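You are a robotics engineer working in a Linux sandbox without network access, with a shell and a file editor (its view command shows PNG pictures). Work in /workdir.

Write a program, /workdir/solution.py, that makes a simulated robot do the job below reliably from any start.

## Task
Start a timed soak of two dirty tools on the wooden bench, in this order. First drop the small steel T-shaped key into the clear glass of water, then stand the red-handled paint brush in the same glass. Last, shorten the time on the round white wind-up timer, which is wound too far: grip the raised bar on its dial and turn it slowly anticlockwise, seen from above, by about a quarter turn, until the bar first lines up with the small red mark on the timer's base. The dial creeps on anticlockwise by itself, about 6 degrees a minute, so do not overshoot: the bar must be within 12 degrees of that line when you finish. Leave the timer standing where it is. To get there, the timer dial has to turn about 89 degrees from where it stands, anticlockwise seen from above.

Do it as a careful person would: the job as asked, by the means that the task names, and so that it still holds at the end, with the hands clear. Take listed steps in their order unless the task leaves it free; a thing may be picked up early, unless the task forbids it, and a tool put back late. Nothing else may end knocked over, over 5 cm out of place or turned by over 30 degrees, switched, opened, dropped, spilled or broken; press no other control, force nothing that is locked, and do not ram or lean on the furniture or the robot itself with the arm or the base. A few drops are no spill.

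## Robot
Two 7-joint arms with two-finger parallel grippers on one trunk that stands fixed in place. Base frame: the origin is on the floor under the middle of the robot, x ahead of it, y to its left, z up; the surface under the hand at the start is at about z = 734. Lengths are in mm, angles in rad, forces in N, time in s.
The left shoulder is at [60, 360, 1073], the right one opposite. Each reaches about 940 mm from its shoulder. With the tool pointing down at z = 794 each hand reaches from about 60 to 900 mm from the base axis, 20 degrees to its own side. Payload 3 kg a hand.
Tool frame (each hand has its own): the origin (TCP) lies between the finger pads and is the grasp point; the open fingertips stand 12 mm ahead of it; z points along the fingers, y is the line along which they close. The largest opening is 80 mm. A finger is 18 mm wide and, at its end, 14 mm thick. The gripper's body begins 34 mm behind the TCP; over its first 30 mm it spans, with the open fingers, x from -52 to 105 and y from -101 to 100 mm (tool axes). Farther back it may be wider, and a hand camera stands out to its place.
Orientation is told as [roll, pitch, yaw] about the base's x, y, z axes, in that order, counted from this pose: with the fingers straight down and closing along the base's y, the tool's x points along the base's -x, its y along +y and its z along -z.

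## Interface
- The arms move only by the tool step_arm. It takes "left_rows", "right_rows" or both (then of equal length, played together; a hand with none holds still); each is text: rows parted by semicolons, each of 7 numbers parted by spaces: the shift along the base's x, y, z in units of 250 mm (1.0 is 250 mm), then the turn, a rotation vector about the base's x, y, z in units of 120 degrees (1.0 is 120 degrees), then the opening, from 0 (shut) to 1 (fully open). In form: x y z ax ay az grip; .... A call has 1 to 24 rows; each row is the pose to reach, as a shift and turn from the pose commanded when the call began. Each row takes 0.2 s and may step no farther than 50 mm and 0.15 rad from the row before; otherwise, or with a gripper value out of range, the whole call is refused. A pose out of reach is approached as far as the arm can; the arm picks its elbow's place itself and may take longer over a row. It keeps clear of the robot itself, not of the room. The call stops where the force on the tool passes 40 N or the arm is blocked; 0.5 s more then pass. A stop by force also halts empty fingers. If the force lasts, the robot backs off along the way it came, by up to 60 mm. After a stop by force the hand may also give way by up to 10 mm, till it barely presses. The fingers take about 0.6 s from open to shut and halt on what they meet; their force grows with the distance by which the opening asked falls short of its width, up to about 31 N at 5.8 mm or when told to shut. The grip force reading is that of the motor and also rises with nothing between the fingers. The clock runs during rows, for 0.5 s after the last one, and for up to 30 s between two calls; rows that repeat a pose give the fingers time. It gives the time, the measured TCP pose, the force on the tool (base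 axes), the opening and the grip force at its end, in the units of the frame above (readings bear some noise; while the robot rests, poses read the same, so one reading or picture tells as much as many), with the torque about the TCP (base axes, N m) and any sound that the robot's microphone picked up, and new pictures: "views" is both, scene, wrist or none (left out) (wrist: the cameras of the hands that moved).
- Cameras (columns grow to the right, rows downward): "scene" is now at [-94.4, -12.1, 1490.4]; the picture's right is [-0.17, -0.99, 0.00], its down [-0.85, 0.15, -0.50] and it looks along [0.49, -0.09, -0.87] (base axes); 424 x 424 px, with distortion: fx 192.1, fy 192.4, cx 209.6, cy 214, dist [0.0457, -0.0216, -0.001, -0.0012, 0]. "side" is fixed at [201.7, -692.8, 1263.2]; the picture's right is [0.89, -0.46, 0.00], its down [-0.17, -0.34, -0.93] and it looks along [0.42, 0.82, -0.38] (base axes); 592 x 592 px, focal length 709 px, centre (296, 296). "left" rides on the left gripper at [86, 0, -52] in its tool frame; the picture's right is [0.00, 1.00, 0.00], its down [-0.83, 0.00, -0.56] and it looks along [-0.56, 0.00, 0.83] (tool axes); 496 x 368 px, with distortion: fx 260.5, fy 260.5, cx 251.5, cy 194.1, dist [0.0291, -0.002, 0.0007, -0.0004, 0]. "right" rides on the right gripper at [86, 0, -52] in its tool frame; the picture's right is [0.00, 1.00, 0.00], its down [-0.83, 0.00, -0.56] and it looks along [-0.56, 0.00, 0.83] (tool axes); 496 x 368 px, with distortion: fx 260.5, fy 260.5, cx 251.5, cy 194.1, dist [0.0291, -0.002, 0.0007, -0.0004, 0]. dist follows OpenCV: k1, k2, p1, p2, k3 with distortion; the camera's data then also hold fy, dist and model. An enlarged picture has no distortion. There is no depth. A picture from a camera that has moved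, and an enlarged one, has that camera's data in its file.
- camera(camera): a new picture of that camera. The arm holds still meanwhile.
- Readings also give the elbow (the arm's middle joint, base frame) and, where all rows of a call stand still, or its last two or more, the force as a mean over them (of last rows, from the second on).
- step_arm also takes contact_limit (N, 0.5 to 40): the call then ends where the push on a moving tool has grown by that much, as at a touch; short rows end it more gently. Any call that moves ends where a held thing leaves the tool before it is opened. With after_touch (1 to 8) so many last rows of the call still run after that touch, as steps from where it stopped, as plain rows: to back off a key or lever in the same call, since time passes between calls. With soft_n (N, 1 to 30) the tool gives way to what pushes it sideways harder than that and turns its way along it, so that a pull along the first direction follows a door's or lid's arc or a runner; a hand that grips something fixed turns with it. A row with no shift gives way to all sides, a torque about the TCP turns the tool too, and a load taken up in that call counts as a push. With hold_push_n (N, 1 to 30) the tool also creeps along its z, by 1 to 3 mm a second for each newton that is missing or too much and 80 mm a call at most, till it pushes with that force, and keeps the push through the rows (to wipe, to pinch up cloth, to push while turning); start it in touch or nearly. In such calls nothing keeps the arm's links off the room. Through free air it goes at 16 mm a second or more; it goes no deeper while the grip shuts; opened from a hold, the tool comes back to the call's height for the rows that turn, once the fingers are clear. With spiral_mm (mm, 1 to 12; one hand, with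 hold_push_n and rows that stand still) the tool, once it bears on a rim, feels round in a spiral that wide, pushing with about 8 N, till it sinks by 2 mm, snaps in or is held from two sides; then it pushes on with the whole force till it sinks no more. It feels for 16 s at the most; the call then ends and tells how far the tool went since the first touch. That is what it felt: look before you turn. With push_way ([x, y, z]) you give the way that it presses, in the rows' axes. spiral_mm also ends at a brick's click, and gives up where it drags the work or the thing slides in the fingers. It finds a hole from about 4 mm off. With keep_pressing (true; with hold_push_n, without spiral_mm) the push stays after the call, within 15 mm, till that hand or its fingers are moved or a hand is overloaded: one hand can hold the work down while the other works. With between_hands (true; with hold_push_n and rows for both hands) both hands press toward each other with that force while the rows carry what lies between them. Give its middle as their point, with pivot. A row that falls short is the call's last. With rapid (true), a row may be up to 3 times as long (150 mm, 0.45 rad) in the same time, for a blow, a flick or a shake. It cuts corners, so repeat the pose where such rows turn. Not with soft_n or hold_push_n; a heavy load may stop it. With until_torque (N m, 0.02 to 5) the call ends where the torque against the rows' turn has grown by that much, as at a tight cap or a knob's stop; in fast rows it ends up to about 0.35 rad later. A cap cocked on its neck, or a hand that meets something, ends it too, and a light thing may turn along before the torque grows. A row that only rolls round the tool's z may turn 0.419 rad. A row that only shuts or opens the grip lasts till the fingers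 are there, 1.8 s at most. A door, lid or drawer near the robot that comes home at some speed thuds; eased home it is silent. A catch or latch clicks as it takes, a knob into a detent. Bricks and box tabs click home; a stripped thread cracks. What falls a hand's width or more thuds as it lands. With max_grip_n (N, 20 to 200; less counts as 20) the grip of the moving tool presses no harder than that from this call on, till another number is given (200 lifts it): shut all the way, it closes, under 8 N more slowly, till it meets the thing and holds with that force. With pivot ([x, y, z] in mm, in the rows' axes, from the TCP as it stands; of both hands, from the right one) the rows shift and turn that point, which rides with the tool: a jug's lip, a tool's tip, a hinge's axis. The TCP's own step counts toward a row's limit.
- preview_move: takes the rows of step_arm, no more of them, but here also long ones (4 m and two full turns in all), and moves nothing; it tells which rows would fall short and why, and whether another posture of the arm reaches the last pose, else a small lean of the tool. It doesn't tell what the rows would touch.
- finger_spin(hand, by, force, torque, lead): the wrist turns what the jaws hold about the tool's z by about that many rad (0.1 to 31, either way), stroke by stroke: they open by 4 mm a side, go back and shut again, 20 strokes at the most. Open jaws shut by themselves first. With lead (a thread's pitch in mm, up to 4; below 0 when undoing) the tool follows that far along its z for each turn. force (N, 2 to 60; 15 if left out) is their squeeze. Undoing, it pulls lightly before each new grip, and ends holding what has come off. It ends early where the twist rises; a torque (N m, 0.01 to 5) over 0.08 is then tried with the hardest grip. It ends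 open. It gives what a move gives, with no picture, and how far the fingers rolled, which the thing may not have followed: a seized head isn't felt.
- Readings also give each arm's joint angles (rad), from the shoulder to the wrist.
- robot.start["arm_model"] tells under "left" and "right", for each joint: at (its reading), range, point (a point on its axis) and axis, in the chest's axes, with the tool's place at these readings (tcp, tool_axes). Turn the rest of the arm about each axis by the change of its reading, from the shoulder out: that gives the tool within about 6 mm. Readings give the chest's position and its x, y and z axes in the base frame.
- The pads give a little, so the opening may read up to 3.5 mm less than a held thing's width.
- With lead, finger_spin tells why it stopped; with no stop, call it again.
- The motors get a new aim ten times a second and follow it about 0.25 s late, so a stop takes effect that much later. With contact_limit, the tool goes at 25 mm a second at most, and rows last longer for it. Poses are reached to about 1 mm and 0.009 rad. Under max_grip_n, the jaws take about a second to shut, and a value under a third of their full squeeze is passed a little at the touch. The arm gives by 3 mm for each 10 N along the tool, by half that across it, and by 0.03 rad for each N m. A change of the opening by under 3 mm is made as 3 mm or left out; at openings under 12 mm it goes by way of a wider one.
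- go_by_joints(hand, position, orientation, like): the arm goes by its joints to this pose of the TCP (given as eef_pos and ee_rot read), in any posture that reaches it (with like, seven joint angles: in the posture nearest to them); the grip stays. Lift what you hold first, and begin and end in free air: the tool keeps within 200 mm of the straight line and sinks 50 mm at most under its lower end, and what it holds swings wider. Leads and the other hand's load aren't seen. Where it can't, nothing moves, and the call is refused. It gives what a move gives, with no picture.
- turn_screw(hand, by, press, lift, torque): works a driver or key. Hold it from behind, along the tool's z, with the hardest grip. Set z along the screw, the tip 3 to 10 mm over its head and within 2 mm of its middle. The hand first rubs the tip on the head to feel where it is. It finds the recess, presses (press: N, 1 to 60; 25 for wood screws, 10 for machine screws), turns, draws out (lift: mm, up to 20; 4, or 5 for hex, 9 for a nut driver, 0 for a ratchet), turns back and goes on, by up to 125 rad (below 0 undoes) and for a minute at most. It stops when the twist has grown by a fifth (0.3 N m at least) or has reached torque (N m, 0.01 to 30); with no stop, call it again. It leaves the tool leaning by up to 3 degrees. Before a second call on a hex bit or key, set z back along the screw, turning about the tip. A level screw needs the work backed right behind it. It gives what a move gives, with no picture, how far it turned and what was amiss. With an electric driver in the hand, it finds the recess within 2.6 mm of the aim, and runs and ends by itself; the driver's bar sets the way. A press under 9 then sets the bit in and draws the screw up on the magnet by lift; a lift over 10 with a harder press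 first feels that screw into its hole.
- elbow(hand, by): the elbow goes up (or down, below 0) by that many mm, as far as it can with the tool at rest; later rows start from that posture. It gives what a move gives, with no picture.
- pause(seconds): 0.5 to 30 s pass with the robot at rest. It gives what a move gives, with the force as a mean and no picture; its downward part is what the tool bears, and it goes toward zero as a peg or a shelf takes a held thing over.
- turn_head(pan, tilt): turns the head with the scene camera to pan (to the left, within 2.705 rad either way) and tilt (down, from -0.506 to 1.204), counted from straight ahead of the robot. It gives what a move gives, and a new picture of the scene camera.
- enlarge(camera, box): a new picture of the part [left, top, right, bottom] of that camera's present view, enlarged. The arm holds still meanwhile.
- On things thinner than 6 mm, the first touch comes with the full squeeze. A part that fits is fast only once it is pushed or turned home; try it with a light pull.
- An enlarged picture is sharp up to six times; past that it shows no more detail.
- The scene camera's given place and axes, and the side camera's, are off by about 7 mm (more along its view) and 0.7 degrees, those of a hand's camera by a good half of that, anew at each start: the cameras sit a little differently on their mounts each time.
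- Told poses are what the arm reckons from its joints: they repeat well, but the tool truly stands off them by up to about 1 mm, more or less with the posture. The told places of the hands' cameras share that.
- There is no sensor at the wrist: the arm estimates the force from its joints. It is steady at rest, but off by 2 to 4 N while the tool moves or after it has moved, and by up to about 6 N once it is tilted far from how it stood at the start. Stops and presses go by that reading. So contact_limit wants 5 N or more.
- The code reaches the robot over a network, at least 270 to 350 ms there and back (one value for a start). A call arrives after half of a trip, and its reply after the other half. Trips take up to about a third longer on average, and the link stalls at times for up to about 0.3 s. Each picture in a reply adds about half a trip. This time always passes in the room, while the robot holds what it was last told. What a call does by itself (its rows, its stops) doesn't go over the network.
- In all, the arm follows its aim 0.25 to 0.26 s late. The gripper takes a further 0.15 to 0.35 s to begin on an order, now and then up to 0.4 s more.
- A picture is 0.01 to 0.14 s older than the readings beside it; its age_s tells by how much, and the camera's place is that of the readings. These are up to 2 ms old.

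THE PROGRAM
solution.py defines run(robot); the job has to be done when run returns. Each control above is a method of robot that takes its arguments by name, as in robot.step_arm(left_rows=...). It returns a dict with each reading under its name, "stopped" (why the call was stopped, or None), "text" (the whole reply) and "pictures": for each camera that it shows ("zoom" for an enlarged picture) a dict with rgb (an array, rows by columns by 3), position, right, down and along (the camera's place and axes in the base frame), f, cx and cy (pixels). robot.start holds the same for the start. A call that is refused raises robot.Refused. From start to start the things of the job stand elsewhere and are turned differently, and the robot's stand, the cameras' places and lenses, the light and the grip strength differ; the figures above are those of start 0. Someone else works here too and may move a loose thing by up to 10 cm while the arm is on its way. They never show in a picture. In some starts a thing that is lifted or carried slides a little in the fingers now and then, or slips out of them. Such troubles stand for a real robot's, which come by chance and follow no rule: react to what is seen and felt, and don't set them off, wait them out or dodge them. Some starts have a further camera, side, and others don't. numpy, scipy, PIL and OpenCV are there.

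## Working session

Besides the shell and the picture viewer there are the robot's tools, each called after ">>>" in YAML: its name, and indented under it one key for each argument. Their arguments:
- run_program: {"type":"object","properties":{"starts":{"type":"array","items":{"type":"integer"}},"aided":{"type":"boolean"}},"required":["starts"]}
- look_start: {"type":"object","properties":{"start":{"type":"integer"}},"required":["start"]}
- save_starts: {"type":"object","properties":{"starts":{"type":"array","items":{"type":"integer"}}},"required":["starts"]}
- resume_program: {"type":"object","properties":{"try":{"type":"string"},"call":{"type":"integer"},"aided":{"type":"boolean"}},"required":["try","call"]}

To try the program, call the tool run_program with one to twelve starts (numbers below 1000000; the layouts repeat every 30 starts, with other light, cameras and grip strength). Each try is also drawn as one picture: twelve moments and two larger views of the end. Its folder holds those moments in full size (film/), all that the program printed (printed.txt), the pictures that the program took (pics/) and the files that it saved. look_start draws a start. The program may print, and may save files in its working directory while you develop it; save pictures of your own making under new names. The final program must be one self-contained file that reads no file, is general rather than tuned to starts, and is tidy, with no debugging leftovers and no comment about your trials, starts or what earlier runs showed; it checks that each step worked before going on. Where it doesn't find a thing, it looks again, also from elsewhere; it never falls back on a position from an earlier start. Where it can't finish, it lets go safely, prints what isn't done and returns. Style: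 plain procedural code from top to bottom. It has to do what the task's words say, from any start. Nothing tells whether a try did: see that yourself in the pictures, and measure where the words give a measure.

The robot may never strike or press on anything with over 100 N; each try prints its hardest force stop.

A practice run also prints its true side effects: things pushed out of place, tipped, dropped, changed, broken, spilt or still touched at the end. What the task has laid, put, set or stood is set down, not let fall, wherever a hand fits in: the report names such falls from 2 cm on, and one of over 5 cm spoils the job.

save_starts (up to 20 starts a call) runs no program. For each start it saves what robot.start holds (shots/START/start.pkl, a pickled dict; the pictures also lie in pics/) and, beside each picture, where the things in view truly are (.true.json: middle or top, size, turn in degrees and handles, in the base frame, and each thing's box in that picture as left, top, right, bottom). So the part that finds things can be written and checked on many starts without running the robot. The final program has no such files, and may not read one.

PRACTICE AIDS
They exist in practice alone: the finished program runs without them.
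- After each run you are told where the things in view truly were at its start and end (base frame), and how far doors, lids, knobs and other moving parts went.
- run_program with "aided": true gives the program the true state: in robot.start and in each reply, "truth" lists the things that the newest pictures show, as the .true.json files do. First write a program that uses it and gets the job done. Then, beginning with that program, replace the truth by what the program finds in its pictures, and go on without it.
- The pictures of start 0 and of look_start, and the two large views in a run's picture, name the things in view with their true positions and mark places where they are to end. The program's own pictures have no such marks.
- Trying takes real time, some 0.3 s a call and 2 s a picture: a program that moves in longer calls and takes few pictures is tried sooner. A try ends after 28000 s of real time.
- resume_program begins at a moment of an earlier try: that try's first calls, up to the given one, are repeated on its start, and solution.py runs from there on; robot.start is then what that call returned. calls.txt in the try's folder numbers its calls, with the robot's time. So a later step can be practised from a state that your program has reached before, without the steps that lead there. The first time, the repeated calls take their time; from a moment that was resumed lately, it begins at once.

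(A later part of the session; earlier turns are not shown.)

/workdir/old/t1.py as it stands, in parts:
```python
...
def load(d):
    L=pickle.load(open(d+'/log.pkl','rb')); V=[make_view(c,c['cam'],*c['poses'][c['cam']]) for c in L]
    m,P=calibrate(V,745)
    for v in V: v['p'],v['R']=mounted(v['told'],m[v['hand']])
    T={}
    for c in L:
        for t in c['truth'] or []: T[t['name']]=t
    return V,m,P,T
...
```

>>> run_program:
  starts: [2025,2026,2027,2029,2031,2032,2034,2037,2038,2039]

```text
start 2025: the program ran to its end; ended at 208 s after 96 calls; force stops 0; side effects: none; picture: runs/056_start2025/film.png
truly, at the start (base frame, mm): small steel t key middle [736.0, 29.0, 738.0], turned -162.0 degrees; glass tumbler middle [582.0, 5.0, 780.0], turned 138.0 degrees; medium red paint brush middle [641.0, 166.0, 741.0], turned 31.0 degrees; timer dial middle [717.0, -63.0, 763.0], turned to 268.8 degrees (shut 0.0, open 330.0); black webbing strap middle [617.0, 311.0, 743.0], its own corners [[614.0, 184.0, 735.0], [606.0, 344.0, 747.0], [587.0, 368.0, 741.0], [584.0, 191.0, 735.0]], 88% lying open; pale grey light switch middle [627.0, 348.0, 740.0], turned -73.0 degrees; brown capacitor middle [690.0, -165.0, 757.0], turned -64.0 degrees; black and red screwdriver middle [661.0, -332.0, 749.0], turned -53.0 degrees; keyboard power slider middle [676.0, -145.0, 751.0], slid to 0.0 (shut 0.0, open 5.0); brown capacitor middle [699.0, -161.0, 757.0], turned -63.0 degrees; black keyboard middle [696.0, -221.0, 745.0], turned -63.0 degrees; green aaa battery middle [711.0, -150.0, 747.0], turned -63.0 degrees; grey aaa battery middle [691.0, -111.0, 747.0], turned -63.0 degrees; red perfume bottle middle [771.0, 379.0, 749.0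], turned 35.0 degrees; blue bottle opener middle [746.0, 307.0, 736.0], turned -150.0 degrees; black aerial middle [570.0, 500.0, 740.0], turned -90.0 degrees
truly, at the end (base frame, mm): small steel t key middle [583.0, 4.0, 750.0], turned 134.0 degrees; glass tumbler middle [582.0, 5.0, 780.0], turned 138.0 degrees; medium red paint brush middle [562.0, 33.0, 830.0], turned -55.0 degrees; timer dial middle [717.0, -63.0, 763.0], turned to 183.0 degrees (shut 0.0, open 330.0); junction box lid middle [582.0, -409.0, 758.0], turned -134.0 degrees; white junction box middle [579.0, -405.0, 745.0], turned -134.0 degrees; black aerial middle [570.0, 500.0, 740.0], turned -90.0 degrees; blue plastic clip middle [599.0, -548.0, 744.0], turned -90.0 degrees; pale grey light switch middle [627.0, 348.0, 740.0], turned -73.0 degrees; black webbing strap middle [617.0, 311.0, 743.0], its own corners [[614.0, 184.0, 735.0], [606.0, 344.0, 747.0], [587.0, 368.0, 741.0], [584.0, 191.0, 735.0]], 88% lying open; black and red screwdriver middle [661.0, -332.0, 749.0], turned -53.0 degrees; clear case lid middle [752.0, -450.0, 760.0], turned to -0.0 degrees (shut 0.0, open 150.0); round yellow sticker middle [746.0, 520.0, 762.0], its own corners [[735.0, 531.0, 762.0], [735.0, 509.0, 762.0], [761.0, 509.0, 762.0], [761.0, 531.0, 762.0]], 100% lying open; white card insert middle [630.0, 660.0, 763.0], turned -167.0 degrees; small black speaker middle [744.0, -444.0, 746.0], turned 174.0 degrees; black trim bar middle [688.0, 607.0, 741.0], turned -159.0 degrees
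truly, parts that move: timer dial turns from 0 (shut) to 330 (open) degrees: 268.8 at the start, 183 to 268.8 on the way, 183 at the end; keyboard power slider slides from 0 (shut) to 5 (open) mm: 0 at the start, 0 to 0 on the way, 0 at the end; keyboard battery spring slides from 0 (shut) to 6 (open) mm: 2.6 at the start, 2.6 to 2.6 on the way, 2.6 at the end; clear case lid turns from 0 (shut) to 150 (open) degrees: -0 at the start, -0 to -0 on the way, -0 at the end; carriage guide rod slides from 0 (shut) to 26 (open) mm: 0 at the start, 0 to 0 on the way, 0 at the end

start 2026: the program ran to its end; ended at 194 s after 97 calls; force stops 0; side effects: none; picture: runs/056_start2026/film.png
truly, at the start (base frame, mm): small steel t key middle [639.0, -30.0, 738.0], turned -16.0 degrees; glass tumbler middle [545.0, -8.0, 780.0], turned -90.0 degrees; medium red paint brush middle [591.0, 116.0, 741.0], turned 31.0 degrees; timer dial middle [667.0, -113.0, 763.0], turned to 268.8 degrees (shut 0.0, open 330.0); black webbing strap middle [567.0, 262.0, 743.0], its own corners [[564.0, 134.0, 735.0], [556.0, 294.0, 747.0], [537.0, 318.0, 741.0], [534.0, 141.0, 735.0]], 88% lying open; big led bulb middle [670.0, 115.0, 766.0], turned -76.0 degrees; pale grey light switch middle [577.0, 298.0, 740.0], turned -73.0 degrees; blue bottle opener middle [696.0, 257.0, 736.0], turned -150.0 degrees; black power adapter middle [601.0, 61.0, 749.0], turned 176.0 degrees; red perfume bottle middle [721.0, 329.0, 749.0], turned 35.0 degrees; grey battery cover middle [740.0, 83.0, 741.0], turned -133.0 degrees; perfume bottle sprayer middle [762.0, 358.0, 749.0], slid to -0.0 (shut 0.0, open 2.0); keyboard power slider middle [626.0, -195.0, 751.0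], slid to 0.0 (shut 0.0, open 5.0); brown capacitor middle [640.0, -215.0, 757.0], turned -64.0 degrees; black aerial middle [520.0, 450.0, 740.0], turned -90.0 degrees; round yellow sticker middle [696.0, 470.0, 762.0], its own corners [[685.0, 481.0, 762.0], [685.0, 459.0, 762.0], [711.0, 459.0, 762.0], [711.0, 481.0, 762.0]], 100% lying open
truly, at the end (base frame, mm): small steel t key middle [544.0, -8.0, 750.0], turned -18.0 degrees; glass tumbler middle [545.0, -8.0, 780.0], turned -90.0 degrees; medium red paint brush middle [524.0, 22.0, 833.0], turned -56.0 degrees; timer dial middle [666.0, -113.0, 763.0], turned to 182.2 degrees (shut 0.0, open 330.0); junction box lid middle [532.0, -459.0, 758.0], turned -134.0 degrees; black aerial middle [520.0, 450.0, 740.0], turned -90.0 degrees; white junction box middle [529.0, -455.0, 745.0], turned -134.0 degrees; black and red screwdriver middle [611.0, -382.0, 749.0], turned -53.0 degrees; blue plastic clip middle [549.0, -598.0, 744.0], turned -90.0 degrees; white card insert middle [580.0, 610.0, 763.0], turned -167.0 degrees; pale grey light switch middle [577.0, 298.0, 740.0], turned -73.0 degrees; black trim bar middle [638.0, 557.0, 741.0], turned -159.0 degrees; black webbing strap middle [567.0, 262.0, 743.0], its own corners [[564.0, 134.0, 735.0], [556.0, 295.0, 747.0], [537.0, 318.0, 741.0], [534.0, 141.0, 735.0]], 88% lying open; round yellow sticker middle [696.0, 470.0, 762.0], its own corners [[685.0, 481.0, 762.0], [685.0, 459.0, 762.0], [711.0, 459.0, 762.0], [711.0, 481.0, 762.0]], 100% lying open; clear case lid middle [702.0, -500.0, 760.0], turned to -0.0 degrees (shut 0.0, open 150.0); small black speaker middle [694.0, -494.0, 746.0], turned 174.0 degrees
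truly, parts that move: timer dial turns from 0 (shut) to 330 (open) degrees: 268.8 at the start, 182.2 to 268.8 on the way, 182.2 at the end; perfume bottle sprayer slides from 0 (shut) to 2 (open) mm: -0 at the start, -0 to -0 on the way, -0 at the end; keyboard power slider slides from 0 (shut) to 5 (open) mm: 0 at the start, 0 to 0 on the way, 0 at the end; keyboard battery spring slides from 0 (shut) to 6 (open) mm: 2.6 at the start, 2.6 to 2.6 on the way, 2.6 at the end; clear case lid turns from 0 (shut) to 150 (open) degrees: -0 at the start, -0 to -0 on the way, -0 at the end; carriage guide rod slides from 0 (shut) to 26 (open) mm: 0 at the start, 0 to 0 on the way, 0 at the end

start 2027: the program ran to its end; ended at 200 s after 99 calls; force stops 0; side effects: none; picture: runs/056_start2027/film.png
truly, at the start (base frame, mm): small steel t key middle [748.0, -28.0, 738.0], turned -164.0 degrees; glass tumbler middle [595.0, -8.0, 780.0], turned -90.0 degrees; medium red paint brush middle [641.0, 116.0, 741.0], turned 31.0 degrees; timer dial middle [717.0, -113.0, 763.0], turned to 268.8 degrees (shut 0.0, open 330.0); black webbing strap middle [617.0, 261.0, 743.0], its own corners [[614.0, 134.0, 735.0], [606.0, 294.0, 747.0], [587.0, 318.0, 741.0], [584.0, 141.0, 735.0]], 88% lying open; pale grey light switch middle [627.0, 298.0, 740.0], turned -73.0 degrees; big led bulb middle [720.0, 115.0, 766.0], turned -76.0 degrees; blue bottle opener middle [746.0, 257.0, 736.0], turned -150.0 degrees; red perfume bottle middle [771.0, 329.0, 749.0], turned 35.0 degrees; black power adapter middle [651.0, 61.0, 749.0], turned 176.0 degrees; keyboard power slider middle [676.0, -195.0, 751.0], slid to 0.0 (shut 0.0, open 5.0); brown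 capacitor middle [690.0, -215.0, 757.0], turned -64.0 degrees; keyboard battery spring middle [680.0, -139.0, 746.0], slid to 2.6 (shut 0.0, open 6.0); brown capacitor middle [699.0, -211.0, 757.0], turned -63.0 degrees; grey aaa battery middle [691.0, -161.0, 747.0], turned -63.0 degrees; black and red screwdriver middle [661.0, -382.0, 749.0], turned -53.0 degrees
truly, at the end (base frame, mm): small steel t key middle [596.0, -7.0, 750.0], turned -162.0 degrees; glass tumbler middle [595.0, -8.0, 780.0], turned -90.0 degrees; medium red paint brush middle [578.0, 20.0, 829.0], turned -58.0 degrees; timer dial middle [716.0, -111.0, 763.0], turned to 182.4 degrees (shut 0.0, open 330.0); junction box lid middle [582.0, -459.0, 758.0], turned -134.0 degrees; black aerial middle [570.0, 450.0, 740.0], turned -90.0 degrees; white junction box middle [579.0, -455.0, 745.0], turned -134.0 degrees; black and red screwdriver middle [661.0, -382.0, 749.0], turned -53.0 degrees; blue plastic clip middle [599.0, -598.0, 744.0], turned -90.0 degrees; white card insert middle [630.0, 610.0, 763.0], turned -167.0 degrees; pale grey light switch middle [627.0, 298.0, 740.0], turned -73.0 degrees; black webbing strap middle [617.0, 262.0, 743.0], its own corners [[614.0, 134.0, 735.0], [606.0, 295.0, 747.0], [587.0, 318.0, 741.0], [584.0, 141.0, 735.0]], 88% lying open; round yellow sticker middle [746.0, 470.0, 762.0], its own corners [[735.0, 481.0, 762.0], [735.0, 459.0, 762.0], [761.0, 459.0, 762.0], [761.0, 481.0, 762.0]], 100% lying open; clear case lid middle [752.0, -500.0, 760.0], turned to -0.0 degrees (shut 0.0, open 150.0); small black speaker middle [744.0, -494.0, 746.0], turned 174.0 degrees; white power adapter middle [746.0, 471.0, 748.0], turned -90.0 degrees
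truly, parts that move: timer dial turns from 0 (shut) to 330 (open) degrees: 268.8 at the start, 182.4 to 268.8 on the way, 182.4 at the end; keyboard power slider slides from 0 (shut) to 5 (open) mm: 0 at the start, 0 to 0 on the way, 0 at the end; keyboard battery spring slides from 0 (shut) to 6 (open) mm: 2.6 at the start, 2.6 to 2.6 on the way, 2.6 at the end; clear case lid turns from 0 (shut) to 150 (open) degrees: -0 at the start, -0 to -0 on the way, -0 at the end; carriage guide rod slides from 0 (shut) to 26 (open) mm: 0 at the start, 0 to 0 on the way, 0 at the end

start 2029: the program ran to its end; ended at 209 s after 99 calls; force stops 0; side effects: none; picture: runs/056_start2029/film.png
truly, at the start (base frame, mm): small steel t key middle [706.0, -22.0, 738.0], turned -136.0 degrees; glass tumbler middle [595.0, -8.0, 780.0], turned -90.0 degrees; medium red paint brush middle [641.0, 117.0, 741.0], turned 31.0 degrees; timer dial middle [717.0, -113.0, 763.0], turned to 268.9 degrees (shut 0.0, open 330.0); black webbing strap middle [616.0, 262.0, 743.0], its own corners [[614.0, 135.0, 735.0], [606.0, 295.0, 747.0], [587.0, 318.0, 741.0], [584.0, 142.0, 735.0]], 88% lying open; pale grey light switch middle [627.0, 298.0, 740.0], turned -73.0 degrees; keyboard power slider middle [676.0, -195.0, 751.0], slid to 0.0 (shut 0.0, open 5.0); black and red screwdriver middle [661.0, -382.0, 749.0], turned -53.0 degrees; brown capacitor middle [690.0, -215.0, 757.0], turned -64.0 degrees; brown capacitor middle [699.0, -210.0, 757.0], turned -63.0 degrees
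truly, at the end (base frame, mm): small steel t key middle [596.0, -7.0, 750.0], turned -115.0 degrees; glass tumbler middle [595.0, -8.0, 780.0], turned -90.0 degrees; medium red paint brush middle [579.0, 25.0, 835.0], turned -57.0 degrees; timer dial middle [716.0, -112.0, 763.0], turned to 183.2 degrees (shut 0.0, open 330.0); junction box lid middle [582.0, -459.0, 758.0], turned -134.0 degrees; black aerial middle [570.0, 450.0, 740.0], turned -90.0 degrees; white junction box middle [579.0, -455.0, 745.0], turned -134.0 degrees; black and red screwdriver middle [661.0, -382.0, 749.0], turned -53.0 degrees; blue plastic clip middle [599.0, -598.0, 744.0], turned -90.0 degrees; white card insert middle [630.0, 610.0, 763.0], turned -167.0 degrees; pale grey light switch middle [627.0, 298.0, 740.0], turned -73.0 degrees; black webbing strap middle [616.0, 262.0, 743.0], its own corners [[614.0, 135.0, 735.0], [606.0, 295.0, 747.0], [587.0, 318.0, 741.0], [584.0, 142.0, 735.0]], 88% lying open; black trim bar middle [688.0, 557.0, 741.0], turned -159.0 degrees; round yellow sticker middle [746.0, 470.0, 762.0], its own corners [[735.0, 481.0, 762.0], [735.0, 459.0, 762.0], [761.0, 459.0, 762.0], [761.0, 481.0, 762.0]], 100% lying open; clear case lid middle [752.0, -500.0, 760.0], turned to -0.0 degrees (shut 0.0, open 150.0); small black speaker middle [744.0, -494.0, 746.0], turned 174.0 degrees
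truly, parts that move: timer dial turns from 0 (shut) to 330 (open) degrees: 268.9 at the start, 183.2 to 268.9 on the way, 183.2 at the end; keyboard power slider slides from 0 (shut) to 5 (open) mm: 0 at the start, 0 to 0 on the way, 0 at the end; clear case lid turns from 0 (shut) to 150 (open) degrees: -0 at the start, -0 to -0 on the way, -0 at the end; keyboard battery spring slides from 0 (shut) to 6 (open) mm: 2.6 at the start, 2.6 to 2.6 on the way, 2.6 at the end; carriage guide rod slides from 0 (shut) to 26 (open) mm: 0 at the start, 0 to 0 on the way, 0 at the end

start 2031: the program ran to its end; ended at 204 s after 96 calls; force stops 0; side effects: none; picture: runs/056_start2031/film.png
truly, at the start (base frame, mm): small steel t key middle [667.0, 38.0, 738.0], turned 151.0 degrees; glass tumbler middle [545.0, 42.0, 780.0], turned -90.0 degrees; medium red paint brush middle [591.0, 166.0, 741.0], turned 31.0 degrees; timer dial middle [667.0, -63.0, 763.0], turned to 268.8 degrees (shut 0.0, open 330.0); brown capacitor middle [649.0, -160.0, 757.0], turned -63.0 degrees; brown capacitor middle [640.0, -165.0, 757.0], turned -64.0 degrees; keyboard power slider middle [626.0, -145.0, 751.0], slid to 0.0 (shut 0.0, open 5.0); black webbing strap middle [567.0, 312.0, 743.0], its own corners [[564.0, 184.0, 735.0], [556.0, 344.0, 747.0], [537.0, 368.0, 741.0], [534.0, 191.0, 735.0]], 88% lying open; green aaa battery middle [661.0, -150.0, 747.0], turned -63.0 degrees; grey aaa battery middle [641.0, -111.0, 747.0], turned -63.0 degrees; pale grey light switch middle [577.0, 348.0, 740.0], turned -73.0 degrees; round wind-up timer middle [667.0, -63.0, 747.0], turned -63.0 degrees; black keyboard middle [646.0, -221.0, 745.0], turned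 -63.0 degrees; black lens carriage middle [748.0, -175.0, 748.0], turned -90.0 degrees; carriage guide rod middle [741.0, -245.0, 752.0], slid to 0.0 (shut 0.0, open 26.0); blue bottle opener middle [696.0, 307.0, 736.0], turned -150.0 degrees
truly, at the end (base frame, mm): small steel t key middle [546.0, 40.0, 750.0], turned 147.0 degrees; glass tumbler middle [545.0, 42.0, 780.0], turned -90.0 degrees; medium red paint brush middle [524.0, 69.0, 831.0], turned -55.0 degrees; timer dial middle [666.0, -62.0, 763.0], turned to 182.6 degrees (shut 0.0, open 330.0); junction box lid middle [532.0, -409.0, 758.0], turned -134.0 degrees; white junction box middle [529.0, -405.0, 745.0], turned -134.0 degrees; black aerial middle [520.0, 500.0, 740.0], turned -90.0 degrees; blue plastic clip middle [549.0, -548.0, 744.0], turned -90.0 degrees; pale grey light switch middle [577.0, 348.0, 740.0], turned -73.0 degrees; black webbing strap middle [567.0, 312.0, 743.0], its own corners [[564.0, 184.0, 735.0], [556.0, 345.0, 747.0], [537.0, 368.0, 741.0], [534.0, 191.0, 735.0]], 88% lying open; black and red screwdriver middle [611.0, -332.0, 749.0], turned -53.0 degrees; clear case lid middle [702.0, -450.0, 760.0], turned to -0.0 degrees (shut 0.0, open 150.0); round yellow sticker middle [696.0, 520.0, 762.0], its own corners [[685.0, 531.0, 762.0], [685.0, 509.0, 762.0], [711.0, 509.0, 762.0], [711.0, 531.0, 762.0]], 100% lying open; white card insert middle [580.0, 660.0, 763.0], turned -167.0 degrees; small black speaker middle [694.0, -444.0, 746.0], turned 174.0 degrees; black trim bar middle [638.0, 607.0, 741.0], turned -159.0 degrees
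truly, parts that move: timer dial turns from 0 (shut) to 330 (open) degrees: 268.8 at the start, 182.6 to 268.8 on the way, 182.6 at the end; keyboard power slider slides from 0 (shut) to 5 (open) mm: 0 at the start, 0 to 0 on the way, 0 at the end; carriage guide rod slides from 0 (shut) to 26 (open) mm: 0 at the start, 0 to 0 on the way, 0 at the end; perfume bottle sprayer slides from 0 (shut) to 2 (open) mm: -0 at the start, -0 to -0 on the way, -0 at the end; keyboard battery spring slides from 0 (shut) to 6 (open) mm: 2.6 at the start, 2.6 to 2.6 on the way, 2.6 at the end; clear case lid turns from 0 (shut) to 150 (open) degrees: -0 at the start, -0 to -0 on the way, -0 at the end

start 2032: the program ran to its end; ended at 204 s after 98 calls; force stops 0; side effects: none; picture: runs/056_start2032/film.png
truly, at the start (base frame, mm): small steel t key middle [681.0, 25.0, 738.0], turned 18.0 degrees; glass tumbler middle [595.0, 42.0, 780.0], turned -90.0 degrees; medium red paint brush middle [641.0, 166.0, 741.0], turned 31.0 degrees; timer dial middle [717.0, -63.0, 763.0], turned to 268.9 degrees (shut 0.0, open 330.0); black and red screwdriver middle [661.0, -332.0, 749.0], turned -53.0 degrees; brown capacitor middle [690.0, -165.0, 757.0], turned -64.0 degrees; brown capacitor middle [699.0, -161.0, 757.0], turned -63.0 degrees; black keyboard middle [696.0, -221.0, 745.0], turned -63.0 degrees; keyboard power slider middle [676.0, -145.0, 751.0], slid to 0.0 (shut 0.0, open 5.0); green aaa battery middle [711.0, -150.0, 747.0], turned -63.0 degrees; carriage guide rod middle [791.0, -245.0, 752.0], slid to 0.0 (shut 0.0, open 26.0); grey aaa battery middle [691.0, -111.0, 747.0], turned -63.0 degrees; junction box lid middle [582.0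, -409.0, 758.0], turned -134.0 degrees; black lens carriage middle [798.0, -175.0, 748.0], turned -90.0 degrees; black webbing strap middle [617.0, 311.0, 743.0], its own corners [[614.0, 184.0, 735.0], [606.0, 344.0, 747.0], [587.0, 368.0, 741.0], [584.0, 191.0, 735.0]], 88% lying open; white junction box middle [579.0, -405.0, 745.0], turned -134.0 degrees
truly, at the end (base frame, mm): small steel t key middle [594.0, 40.0, 750.0], turned 10.0 degrees; glass tumbler middle [595.0, 42.0, 780.0], turned -90.0 degrees; medium red paint brush middle [573.0, 71.0, 833.0], turned -53.0 degrees; timer dial middle [716.0, -62.0, 763.0], turned to 182.9 degrees (shut 0.0, open 330.0); junction box lid middle [582.0, -409.0, 758.0], turned -134.0 degrees; white junction box middle [579.0, -405.0, 745.0], turned -134.0 degrees; black aerial middle [570.0, 500.0, 740.0], turned -90.0 degrees; blue plastic clip middle [599.0, -548.0, 744.0], turned -90.0 degrees; pale grey light switch middle [627.0, 348.0, 740.0], turned -73.0 degrees; black webbing strap middle [617.0, 311.0, 743.0], its own corners [[614.0, 184.0, 735.0], [606.0, 344.0, 747.0], [587.0, 368.0, 741.0], [584.0, 191.0, 735.0]], 88% lying open; black and red screwdriver middle [661.0, -332.0, 749.0], turned -53.0 degrees; clear case lid middle [752.0, -450.0, 760.0], turned to -0.0 degrees (shut 0.0, open 150.0); round yellow sticker middle [746.0, 520.0, 762.0], its own corners [[735.0, 531.0, 762.0], [735.0, 509.0, 762.0], [761.0, 509.0, 762.0], [761.0, 531.0, 762.0]], 100% lying open; white card insert middle [630.0, 660.0, 763.0], turned -167.0 degrees; small black speaker middle [744.0, -444.0, 746.0], turned 174.0 degrees; black trim bar middle [688.0, 607.0, 741.0], turned -159.0 degrees
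truly, parts that move: timer dial turns from 0 (shut) to 330 (open) degrees: 268.9 at the start, 182.9 to 268.9 on the way, 182.9 at the end; keyboard power slider slides from 0 (shut) to 5 (open) mm: 0 at the start, 0 to 0 on the way, 0 at the end; carriage guide rod slides from 0 (shut) to 26 (open) mm: 0 at the start, 0 to 0 on the way, 0 at the end; clear case lid turns from 0 (shut) to 150 (open) degrees: -0 at the start, -0 to -0 on the way, -0 at the end; keyboard battery spring slides from 0 (shut) to 6 (open) mm: 2.6 at the start, 2.6 to 2.6 on the way, 2.6 at the end

start 2034: the program ran to its end; ended at 203 s after 96 calls; force stops 0; side effects: none; picture: runs/056_start2034/film.png
truly, at the start (base frame, mm): small steel t key middle [711.0, -8.0, 738.0], turned 10.0 degrees; glass tumbler middle [595.0, -8.0, 780.0], turned -90.0 degrees; medium red paint brush middle [641.0, 116.0, 741.0], turned 31.0 degrees; timer dial middle [717.0, -113.0, 763.0], turned to 268.8 degrees (shut 0.0, open 330.0); black webbing strap middle [617.0, 261.0, 743.0], its own corners [[614.0, 134.0, 735.0], [606.0, 294.0, 747.0], [587.0, 318.0, 741.0], [584.0, 141.0, 735.0]], 88% lying open; pale grey light switch middle [627.0, 298.0, 740.0], turned -73.0 degrees; keyboard power slider middle [676.0, -195.0, 751.0], slid to 0.0 (shut 0.0, open 5.0); brown capacitor middle [690.0, -215.0, 757.0], turned -64.0 degrees; brown capacitor middle [699.0, -211.0, 757.0], turned -63.0 degrees; grey aaa battery middle [691.0, -161.0, 747.0], turned -63.0 degrees; green aaa battery middle [711.0, -200.0, 747.0], turned -63.0 degrees; black and red screwdriver middle [661.0, -382.0, 749.0], turned -53.0 degrees; black keyboard middle [696.0, -271.0, 745.0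], turned -63.0 degrees; round wind-up timer middle [717.0, -113.0, 747.0], turned -63.0 degrees; black aerial middle [570.0, 450.0, 740.0], turned -90.0 degrees; big led bulb middle [720.0, 115.0, 766.0], turned -76.0 degrees
truly, at the end (base frame, mm): small steel t key middle [594.0, -7.0, 750.0], turned -50.0 degrees; glass tumbler middle [595.0, -8.0, 780.0], turned -90.0 degrees; medium red paint brush middle [573.0, 20.0, 832.0], turned -50.0 degrees; timer dial middle [716.0, -112.0, 763.0], turned to 181.7 degrees (shut 0.0, open 330.0); junction box lid middle [582.0, -459.0, 758.0], turned -134.0 degrees; black aerial middle [570.0, 450.0, 740.0], turned -90.0 degrees; white junction box middle [579.0, -455.0, 745.0], turned -134.0 degrees; black and red screwdriver middle [661.0, -382.0, 749.0], turned -53.0 degrees; blue plastic clip middle [599.0, -598.0, 744.0], turned -90.0 degrees; white card insert middle [630.0, 610.0, 763.0], turned -167.0 degrees; pale grey light switch middle [627.0, 298.0, 740.0], turned -73.0 degrees; black webbing strap middle [617.0, 261.0, 743.0], its own corners [[614.0, 134.0, 735.0], [606.0, 294.0, 747.0], [587.0, 318.0, 741.0], [584.0, 141.0, 735.0]], 88% lying open; round yellow sticker middle [746.0, 470.0, 762.0], its own corners [[735.0, 481.0, 762.0], [735.0, 459.0, 762.0], [761.0, 459.0, 762.0], [761.0, 481.0, 762.0]], 100% lying open; clear case lid middle [752.0, -500.0, 760.0], turned to -0.0 degrees (shut 0.0, open 150.0); small black speaker middle [744.0, -494.0, 746.0], turned 174.0 degrees; white power adapter middle [746.0, 471.0, 748.0], turned -90.0 degrees
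truly, parts that move: timer dial turns from 0 (shut) to 330 (open) degrees: 268.8 at the start, 181.7 to 268.8 on the way, 181.7 at the end; keyboard power slider slides from 0 (shut) to 5 (open) mm: 0 at the start, 0 to 0 on the way, 0 at the end; clear case lid turns from 0 (shut) to 150 (open) degrees: -0 at the start, -0 to -0 on the way, -0 at the end; keyboard battery spring slides from 0 (shut) to 6 (open) mm: 2.6 at the start, 2.6 to 2.6 on the way, 2.6 at the end; carriage guide rod slides from 0 (shut) to 26 (open) mm: 0 at the start, 0 to 0 on the way, 0 at the end

start 2037: the program ran to its end; ended at 276 s after 138 calls; force stops 0; side effects: none; picture: runs/056_start2037/film.png
truly, at the start (base frame, mm): small steel t key middle [683.0, -49.0, 738.0], turned 17.0 degrees; glass tumbler middle [589.0, -96.0, 780.0], turned 14.0 degrees; medium red paint brush middle [641.0, 67.0, 741.0], turned 31.0 degrees; timer dial middle [717.0, -163.0, 763.0], turned to 268.8 degrees (shut 0.0, open 330.0); brown capacitor middle [690.0, -265.0, 757.0], turned -64.0 degrees; brown capacitor middle [699.0, -260.0, 757.0], turned -63.0 degrees; keyboard power slider middle [676.0, -245.0, 751.0], slid to 0.0 (shut 0.0, open 5.0); green aaa battery middle [711.0, -250.0, 747.0], turned -63.0 degrees; black keyboard middle [696.0, -321.0, 745.0], turned -63.0 degrees; grey aaa battery middle [691.0, -211.0, 747.0], turned -63.0 degrees; black and red screwdriver middle [661.0, -432.0, 749.0], turned -53.0 degrees; round wind-up timer middle [717.0, -163.0, 747.0], turned -63.0 degrees; carriage guide rod middle [791.0, -345.0, 752.0], slid to 0.0 (shut 0.0, open 26.0); black lens carriage middle [798.0, -275.0, 748.0], turned -90.0 degrees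; junction box lid middle [582.0, -509.0, 758.0], turned -134.0 degrees; white junction box middle [579.0, -505.0, 745.0], turned -134.0 degrees
truly, at the end (base frame, mm): small steel t key middle [588.0, -96.0, 750.0], turned -41.0 degrees; glass tumbler middle [589.0, -96.0, 780.0], turned 14.0 degrees; medium red paint brush middle [566.0, -68.0, 833.0], turned -49.0 degrees; timer dial middle [717.0, -162.0, 763.0], turned to 180.0 degrees (shut 0.0, open 330.0); junction box lid middle [582.0, -509.0, 758.0], turned -134.0 degrees; black aerial middle [570.0, 400.0, 740.0], turned -90.0 degrees; white junction box middle [579.0, -505.0, 745.0], turned -134.0 degrees; black and red screwdriver middle [661.0, -432.0, 749.0], turned -53.0 degrees; white card insert middle [630.0, 560.0, 763.0], turned -167.0 degrees; black trim bar middle [688.0, 507.0, 741.0], turned -159.0 degrees; blue plastic clip middle [599.0, -648.0, 744.0], turned -90.0 degrees; round yellow sticker middle [746.0, 420.0, 762.0], its own corners [[735.0, 431.0, 762.0], [735.0, 409.0, 762.0], [761.0, 409.0, 762.0], [761.0, 431.0, 762.0]], 100% lying open; black keyboard middle [696.0, -321.0, 745.0], turned -63.0 degrees; white power adapter middle [746.0, 421.0, 748.0], turned -90.0 degrees; pale grey light switch middle [627.0, 248.0, 740.0], turned -73.0 degrees; clear case lid middle [752.0, -550.0, 760.0], turned to -0.0 degrees (shut 0.0, open 150.0)
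truly, parts that move: timer dial turns from 0 (shut) to 330 (open) degrees: 268.8 at the start, 180 to 268.8 on the way, 180 at the end; keyboard power slider slides from 0 (shut) to 5 (open) mm: 0 at the start, 0 to 0 on the way, 0 at the end; carriage guide rod slides from 0 (shut) to 26 (open) mm: 0 at the start, 0 to 0 on the way, 0 at the end; clear case lid turns from 0 (shut) to 150 (open) degrees: -0 at the start, -0 to -0 on the way, -0 at the end; keyboard battery spring slides from 0 (shut) to 6 (open) mm: 2.6 at the start, 2.6 to 2.6 on the way, 2.6 at the end; perfume bottle sprayer slides from 0 (shut) to 2 (open) mm: -0 at the start, -0 to -0 on the way, -0 at the end

start 2038: the program ran to its end; ended at 202 s after 100 calls; force stops 0; side effects: none; picture: runs/056_start2038/film.png
truly, at the start (base frame, mm): small steel t key middle [702.0, -12.0, 738.0], turned -117.0 degrees; glass tumbler middle [595.0, -8.0, 780.0], turned -90.0 degrees; medium red paint brush middle [641.0, 116.0, 741.0], turned 31.0 degrees; timer dial middle [717.0, -113.0, 763.0], turned to 268.8 degrees (shut 0.0, open 330.0); black webbing strap middle [617.0, 261.0, 743.0], its own corners [[614.0, 134.0, 735.0], [606.0, 294.0, 747.0], [587.0, 318.0, 741.0], [584.0, 141.0, 735.0]], 88% lying open; pale grey light switch middle [627.0, 298.0, 740.0], turned -73.0 degrees; red perfume bottle middle [771.0, 329.0, 749.0], turned 35.0 degrees; blue bottle opener middle [746.0, 257.0, 736.0], turned -150.0 degrees; keyboard power slider middle [676.0, -195.0, 751.0], slid to 0.0 (shut 0.0, open 5.0); big led bulb middle [720.0, 115.0, 766.0], turned -76.0 degrees; brown capacitor middle [690.0, -215.0, 757.0], turned -64.0 degrees; grey aaa battery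 middle [691.0, -161.0, 747.0], turned -63.0 degrees; brown capacitor middle [699.0, -211.0, 757.0], turned -63.0 degrees; black aerial middle [570.0, 450.0, 740.0], turned -90.0 degrees; round yellow sticker middle [746.0, 470.0, 762.0], its own corners [[735.0, 481.0, 762.0], [735.0, 459.0, 762.0], [761.0, 459.0, 762.0], [761.0, 481.0, 762.0]], 100% lying open; green aaa battery middle [711.0, -200.0, 747.0], turned -63.0 degrees
truly, at the end (base frame, mm): small steel t key middle [596.0, -8.0, 750.0], turned -143.0 degrees; glass tumbler middle [595.0, -8.0, 780.0], turned -90.0 degrees; medium red paint brush middle [577.0, 20.0, 829.0], turned -57.0 degrees; timer dial middle [716.0, -113.0, 763.0], turned to 182.5 degrees (shut 0.0, open 330.0); junction box lid middle [582.0, -459.0, 758.0], turned -134.0 degrees; white junction box middle [579.0, -455.0, 745.0], turned -134.0 degrees; black and red screwdriver middle [661.0, -382.0, 749.0], turned -53.0 degrees; blue plastic clip middle [599.0, -598.0, 744.0], turned -90.0 degrees; white card insert middle [630.0, 610.0, 763.0], turned -167.0 degrees; pale grey light switch middle [627.0, 298.0, 740.0], turned -73.0 degrees; black trim bar middle [688.0, 557.0, 741.0], turned -159.0 degrees; black webbing strap middle [617.0, 262.0, 743.0], its own corners [[614.0, 134.0, 735.0], [606.0, 295.0, 747.0], [587.0, 318.0, 741.0], [584.0, 141.0, 735.0]], 88% lying open; round yellow sticker middle [746.0, 470.0, 762.0], its own corners [[735.0, 481.0, 762.0], [735.0, 459.0, 762.0], [761.0, 459.0, 762.0], [761.0, 481.0, 762.0]], 100% lying open; clear case lid middle [752.0, -500.0, 760.0], turned to -0.0 degrees (shut 0.0, open 150.0); small black speaker middle [744.0, -494.0, 746.0], turned 174.0 degrees; white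 power adapter middle [746.0, 471.0, 748.0], turned -90.0 degrees
truly, parts that move: timer dial turns from 0 (shut) to 330 (open) degrees: 268.8 at the start, 182.5 to 268.8 on the way, 182.5 at the end; keyboard power slider slides from 0 (shut) to 5 (open) mm: 0 at the start, 0 to 0 on the way, 0 at the end; clear case lid turns from 0 (shut) to 150 (open) degrees: -0 at the start, -0 to -0 on the way, -0 at the end; keyboard battery spring slides from 0 (shut) to 6 (open) mm: 2.6 at the start, 2.6 to 2.6 on the way, 2.6 at the end; carriage guide rod slides from 0 (shut) to 26 (open) mm: 0 at the start, 0 to 0 on the way, 0 at the end

start 2039: the program ran to its end; ended at 291 s after 142 calls; force stops 0; side effects: brush on the floor; picture: runs/056_start2039/film.png
truly, at the start (base frame, mm): small steel t key middle [709.0, -20.0, 738.0], turned -177.0 degrees; glass tumbler middle [608.0, -22.0, 780.0], turned -92.0 degrees; medium red paint brush middle [641.0, 116.0, 741.0], turned 31.0 degrees; timer dial middle [717.0, -113.0, 763.0], turned to 268.9 degrees (shut 0.0, open 330.0); black webbing strap middle [617.0, 261.0, 743.0], its own corners [[614.0, 134.0, 735.0], [606.0, 294.0, 747.0], [587.0, 318.0, 741.0], [584.0, 141.0, 735.0]], 88% lying open; pale grey light switch middle [627.0, 298.0, 740.0], turned -73.0 degrees; big led bulb middle [720.0, 115.0, 766.0], turned -76.0 degrees; black power adapter middle [651.0, 61.0, 749.0], turned 176.0 degrees; blue bottle opener middle [746.0, 257.0, 736.0], turned -150.0 degrees; red perfume bottle middle [771.0, 329.0, 749.0], turned 35.0 degrees; black aerial middle [570.0, 450.0, 740.0], turned -90.0 degrees; black and red screwdriver middle [661.0, -382.0, 749.0], turned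 -53.0 degrees; keyboard power slider middle [676.0, -195.0, 751.0], slid to 0.0 (shut 0.0, open 5.0); brown capacitor middle [690.0, -215.0, 757.0], turned -64.0 degrees; grey battery cover middle [790.0, 83.0, 741.0], turned -133.0 degrees; brown capacitor middle [699.0, -211.0, 757.0], turned -63.0 degrees
truly, at the end (base frame, mm): small steel t key middle [609.0, -23.0, 750.0], turned 162.0 degrees; glass tumbler middle [608.0, -22.0, 780.0], turned -92.0 degrees; medium red paint brush middle [164.0, 266.0, 7.0], turned 119.0 degrees; timer dial middle [717.0, -113.0, 763.0], turned to 239.8 degrees (shut 0.0, open 330.0); junction box lid middle [582.0, -459.0, 758.0], turned -134.0 degrees; black aerial middle [570.0, 450.0, 740.0], turned -90.0 degrees; white junction box middle [579.0, -455.0, 745.0], turned -134.0 degrees; black and red screwdriver middle [661.0, -382.0, 749.0], turned -53.0 degrees; blue plastic clip middle [599.0, -598.0, 744.0], turned -90.0 degrees; white card insert middle [630.0, 610.0, 763.0], turned -167.0 degrees; pale grey light switch middle [627.0, 298.0, 740.0], turned -73.0 degrees; black trim bar middle [688.0, 557.0, 741.0], turned -159.0 degrees; black webbing strap middle [616.0, 261.0, 743.0], its own corners [[614.0, 134.0, 735.0], [605.0, 294.0, 747.0], [586.0, 317.0, 740.0], [584.0, 141.0, 735.0]], 88% lying open; round yellow sticker middle [746.0, 470.0, 762.0], its own corners [[735.0, 481.0, 762.0], [735.0, 459.0, 762.0], [761.0, 459.0, 762.0], [761.0, 481.0, 762.0]], 100% lying open; clear case lid middle [752.0, -500.0, 760.0], turned to -0.0 degrees (shut 0.0, open 150.0); small black speaker middle [744.0, -494.0, 746.0], turned 174.0 degrees
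truly, parts that move: timer dial turns from 0 (shut) to 330 (open) degrees: 268.9 at the start, 239.8 to 268.9 on the way, 239.8 at the end; keyboard power slider slides from 0 (shut) to 5 (open) mm: 0 at the start, 0 to 0 on the way, 0 at the end; clear case lid turns from 0 (shut) to 150 (open) degrees: -0 at the start, -0 to -0 on the way, -0 at the end; keyboard battery spring slides from 0 (shut) to 6 (open) mm: 2.6 at the start, 2.6 to 2.6 on the way, 2.6 at the end; carriage guide rod slides from 0 (shut) to 26 (open) mm: 0 at the start, 0 to 0 on the way, 0 at the end; perfume bottle sprayer slides from 0 (shut) to 2 (open) mm: -0 at the start, -0 to -0 on the way, -0 at the end
Not done, as the brush was not found: stand the brush in the glass; turn the timer's bar to the red mark
```

View /workdir/runs/056_start2039/film.png

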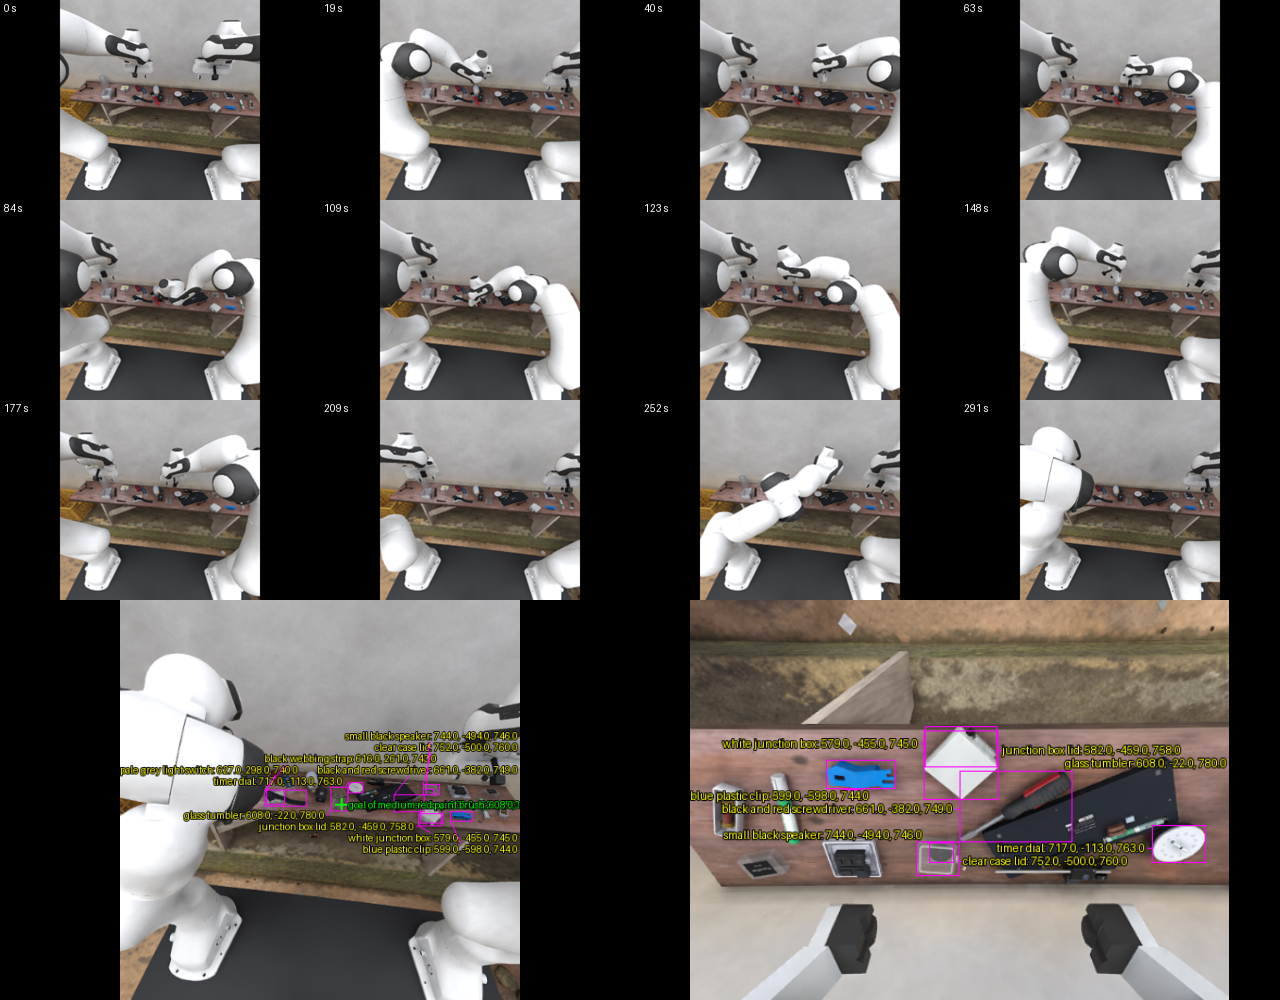

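```bash
cd /workdir && sed -n 44,85p runs/056_start2039/calls.txt | tr '\n' ';'; echo; python3 - <<'E'
import json,glob,cv2,numpy as np
d='/workdir/runs/056_start2039/pics/'
fs=[f for f in sorted(glob.glob(d+'*.json')) if int(f.split('/')[-1][:3])>50][:10]
for f in fs:
    j=json.load(open(f)); print(f.split('/')[-1], j['position'])
ims=[]
for f in fs[:9]:
    im=cv2.resize(cv2.imread(f[:-4]+'png'),(420,312)); cv2.putText(im,f.split('/')[-1][:-5],(5,20),0,0.6,(0,255,255),2); ims.append(im)
cv2.imwrite('view/chk2039.png',np.vstack([np.hstack(ims[i:i+3]) for i in (0,3,6)]))
E
```

```text
44 89.7 s step_arm;45 90.1 s enlarge;46 93.8 s preview_move;47 98.9 s step_arm;48 99.3 s camera;49 101.7 s step_arm;50 102.8 s step_arm;51 109.2 s step_arm;52 110.7 s step_arm;53 112.2 s step_arm;54 114.1 s step_arm;55 116.6 s step_arm;56 118.9 s step_arm;57 119.3 s camera;58 123.3 s step_arm;59 123.7 s camera;60 125.8 s step_arm;61 126.1 s camera;62 128.0 s step_arm;63 128.3 s camera;64 133.1 s step_arm;65 136.6 s step_arm;66 136.9 s camera;67 140.2 s step_arm;68 140.6 s camera;69 144.0 s step_arm;70 144.3 s camera;71 147.4 s step_arm;72 147.8 s camera;73 150.8 s step_arm;74 151.2 s camera;75 154.5 s step_arm;76 154.8 s camera;77 158.0 s step_arm;78 162.5 s step_arm;79 162.8 s camera;80 166.1 s step_arm;81 166.4 s camera;82 169.7 s step_arm;83 170.1 s camera;84 173.1 s step_arm;85 173.5 s camera;
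053_right.json [649.0, -37.1, 923.7]
058_zoom.json [630.8, -29.2, 980.0]
062_right.json [527.3, 15.9, 929.5]
073_right.json [515.1, 97.8, 1028.9]
076_right.json [720.6, 117.7, 1028.2]
078_right.json [720.9, -13.1, 1027.2]
080_right.json [631.2, -12.9, 1029.3]
084_left.json [741.8, 37.5, 1037.1]
087_left.json [744.9, 117.9, 1045.7]
089_left.json [725.5, 216.2, 1023.8]
```

View /workdir/view/chk2039.png

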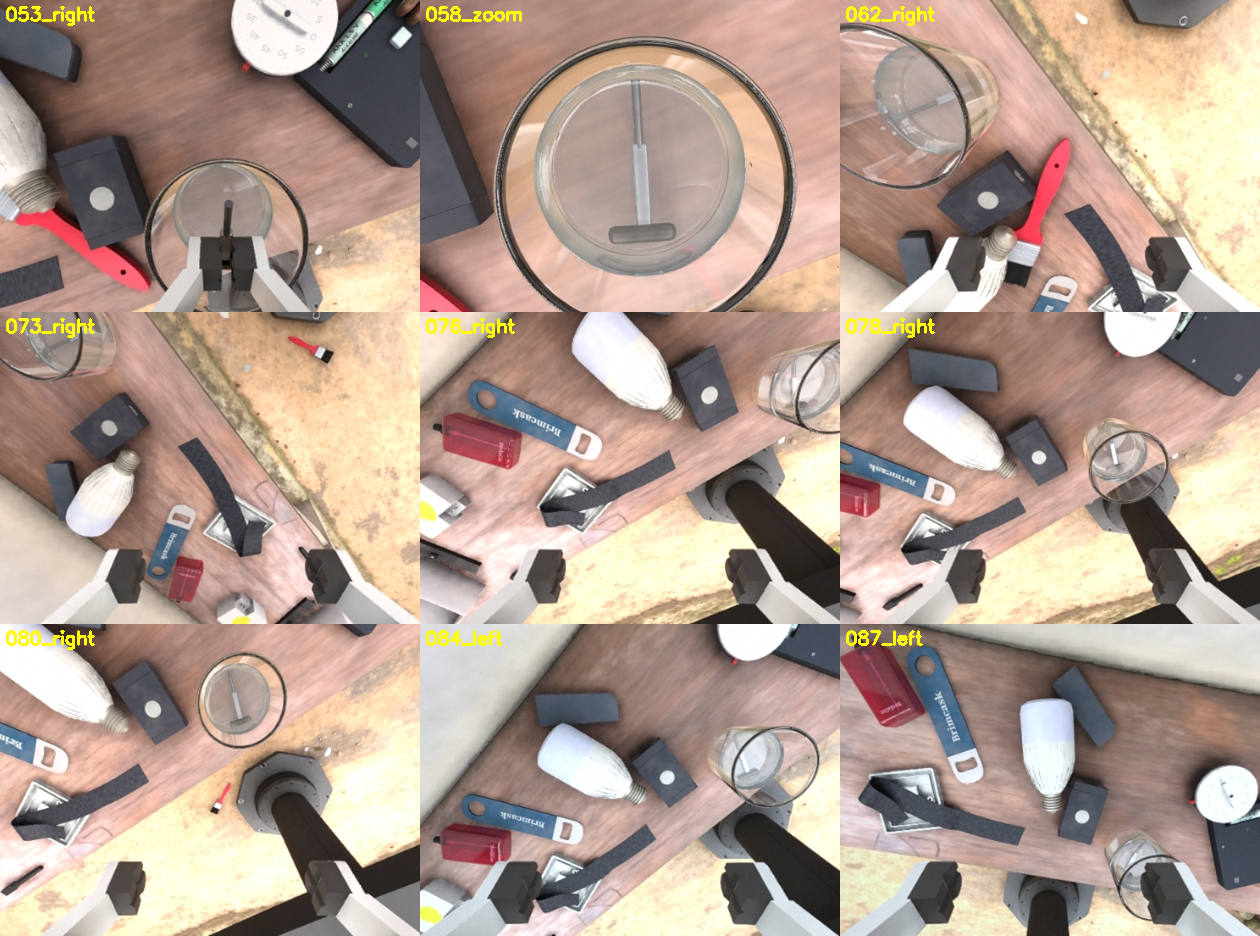

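```bash
cd /workdir && cat > solution.py <<'E'
def run(robot):
    r = robot.start
    print("STOPPED:", r.get("stopped"))
    print("\n".join(l for l in r["text"].splitlines() if not l.startswith(("left", "chest", "head", "right_joint", "right joints"))))
E
grep -n "def take_brush" -A52 old/final_v6.py
```

```text
1112:def take_brush(job, brush, attempt):
1113-    """Picks up the brush near its tip, bristles away from the camera; gives the hand and the brush in tool axes, or None."""
1114-    tip, axis, _ = brush
1115-    map_obstacles(job, (tip + 50 * axis)[:2], brush_points(*brush))
1116-    outline = brush_points(*brush).reshape(-1, 21, 3)[:60:2, [0, -1]].reshape(-1, 3)
1117-    choices = grasp_choices(job, tip, axis, outline, handle_half_width, alongs=[24, 27, 30, 34, 40, 48, 56],
1118-                            skews=range(-24, 25, 4), pitches=range(-20, 11, 5), slacks=[2, 4], lead=8.0)
1119-    swings = Rot.from_rotvec(choices["skew"][:, None] * UP).as_matrix()
1120-    swung = placed(brush_points(*brush)[::23] - tip - choices["along"][:, None, None] * axis, choices["middle"], swings)
1121-    merits = ((1 + len(job["blocked"])) * np.minimum(choices["room"], 7)
1122-              + 0.15 * np.minimum(room_from_things(job, swung + 8 * UP), 5)
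1123-              + np.interp(choices["along"], [24, 30, 40, 56], [-2.5, -1, 0, 0.5])
1124-              - 8 * choices["skew"] ** 2 - 5 * choices["pitch"] ** 2)
1125-    on_timer_side = "left" if job["timer"][1] > job["glass"][1] + 100 else "right"
1126-    grasp, n = choose_grasp(job, choices, merits, {on_timer_side: -6.0 if attempt in (4, 6) else 6.0})
1127-    hand, _, place, axes, _ = grasp
1128-    if attempt == 0 and not brush_in_place(job, look(job, hand), brush):
1129-        return None
1130-    if not pick_up(job, grasp, (6.0, 24.0), CARRY):
1131-        return None
1132-    direction = swings[n] @ axis @ axes
1133-    gripped = (choices["middle"][n] - place) @ axes * [1, 0, 1]
1134-    held = (gripped - choices["along"][n] * direction, direction, np.array([0.0, 1.0, 0.0]))
1135-    job["load"] = brush_points(*held)[::50]
1136-    return hand, held
1137-
1138-
1139-def holding_pose(held, bristles, lean_to, lean):
1140-    """The tool pose that puts the end of the bristles there, with the brush leaning that way by that much, flat side down."""
1141-    tip, axis, across = held
1142-    across = unit(across - (across @ axis) * axis)
1143-    down, side = -UP * np.cos(lean) - heading(lean_to) * np.sin(lean), heading(lean_to - np.pi / 2)
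1144-    axes = np.stack([down, side, np.cross(down, side)], -1) @ np.stack([axis, across, np.cross(axis, across)])
1145-    return bristles - axes @ (tip + BRUSH_LENGTH * axis), axes
1146-
1147-
1148-def way_in(job, held, lean_to):
1149-    """The poses that take the bristles from over the rim to the bottom, with the brush leaning more and more."""
1150-    stages = ((GLASS_HEIGHT + 35, 0, 15), (GLASS_HEIGHT + 15, 0, 15), (60, 6, 18), (32, 12, 23), (8, 14, 25))
1151-    return [holding_pose(held, np.r_[job["glass"], job["z"] + up] - back * heading(lean_to), lean_to, np.radians(lean))
1152-            for up, back, lean in stages]
1153-
1154-
1155-def bring_over_glass(job, hand, held):
1156-    """Turns the brush upright over the glass; gives the way it is to lean, clear of the timer and the wall, or None."""
1157-    leans = -SIDE[hand] * np.radians(np.arange(105, 421, 15))
1158-    tips = job["glass"] + 90 * heading(leans)[:, :2]
1159-    awkward = np.abs(wrapped(leans + np.radians(118 * SIDE[hand])))
1160-    merits = np.minimum(np.linalg.norm(tips - job["timer"], axis=1), 170) - 25 * awkward
1161-    axes = pose(job, hand)[1]
1162-    for lean_to, nearer in itertools.product(leans[np.argsort(-merits)], (0, 60, 130)):
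1163-        poses = way_in(job, held, lean_to)
1164-        spot = off_wall(job, poses[0][0], 215)
```

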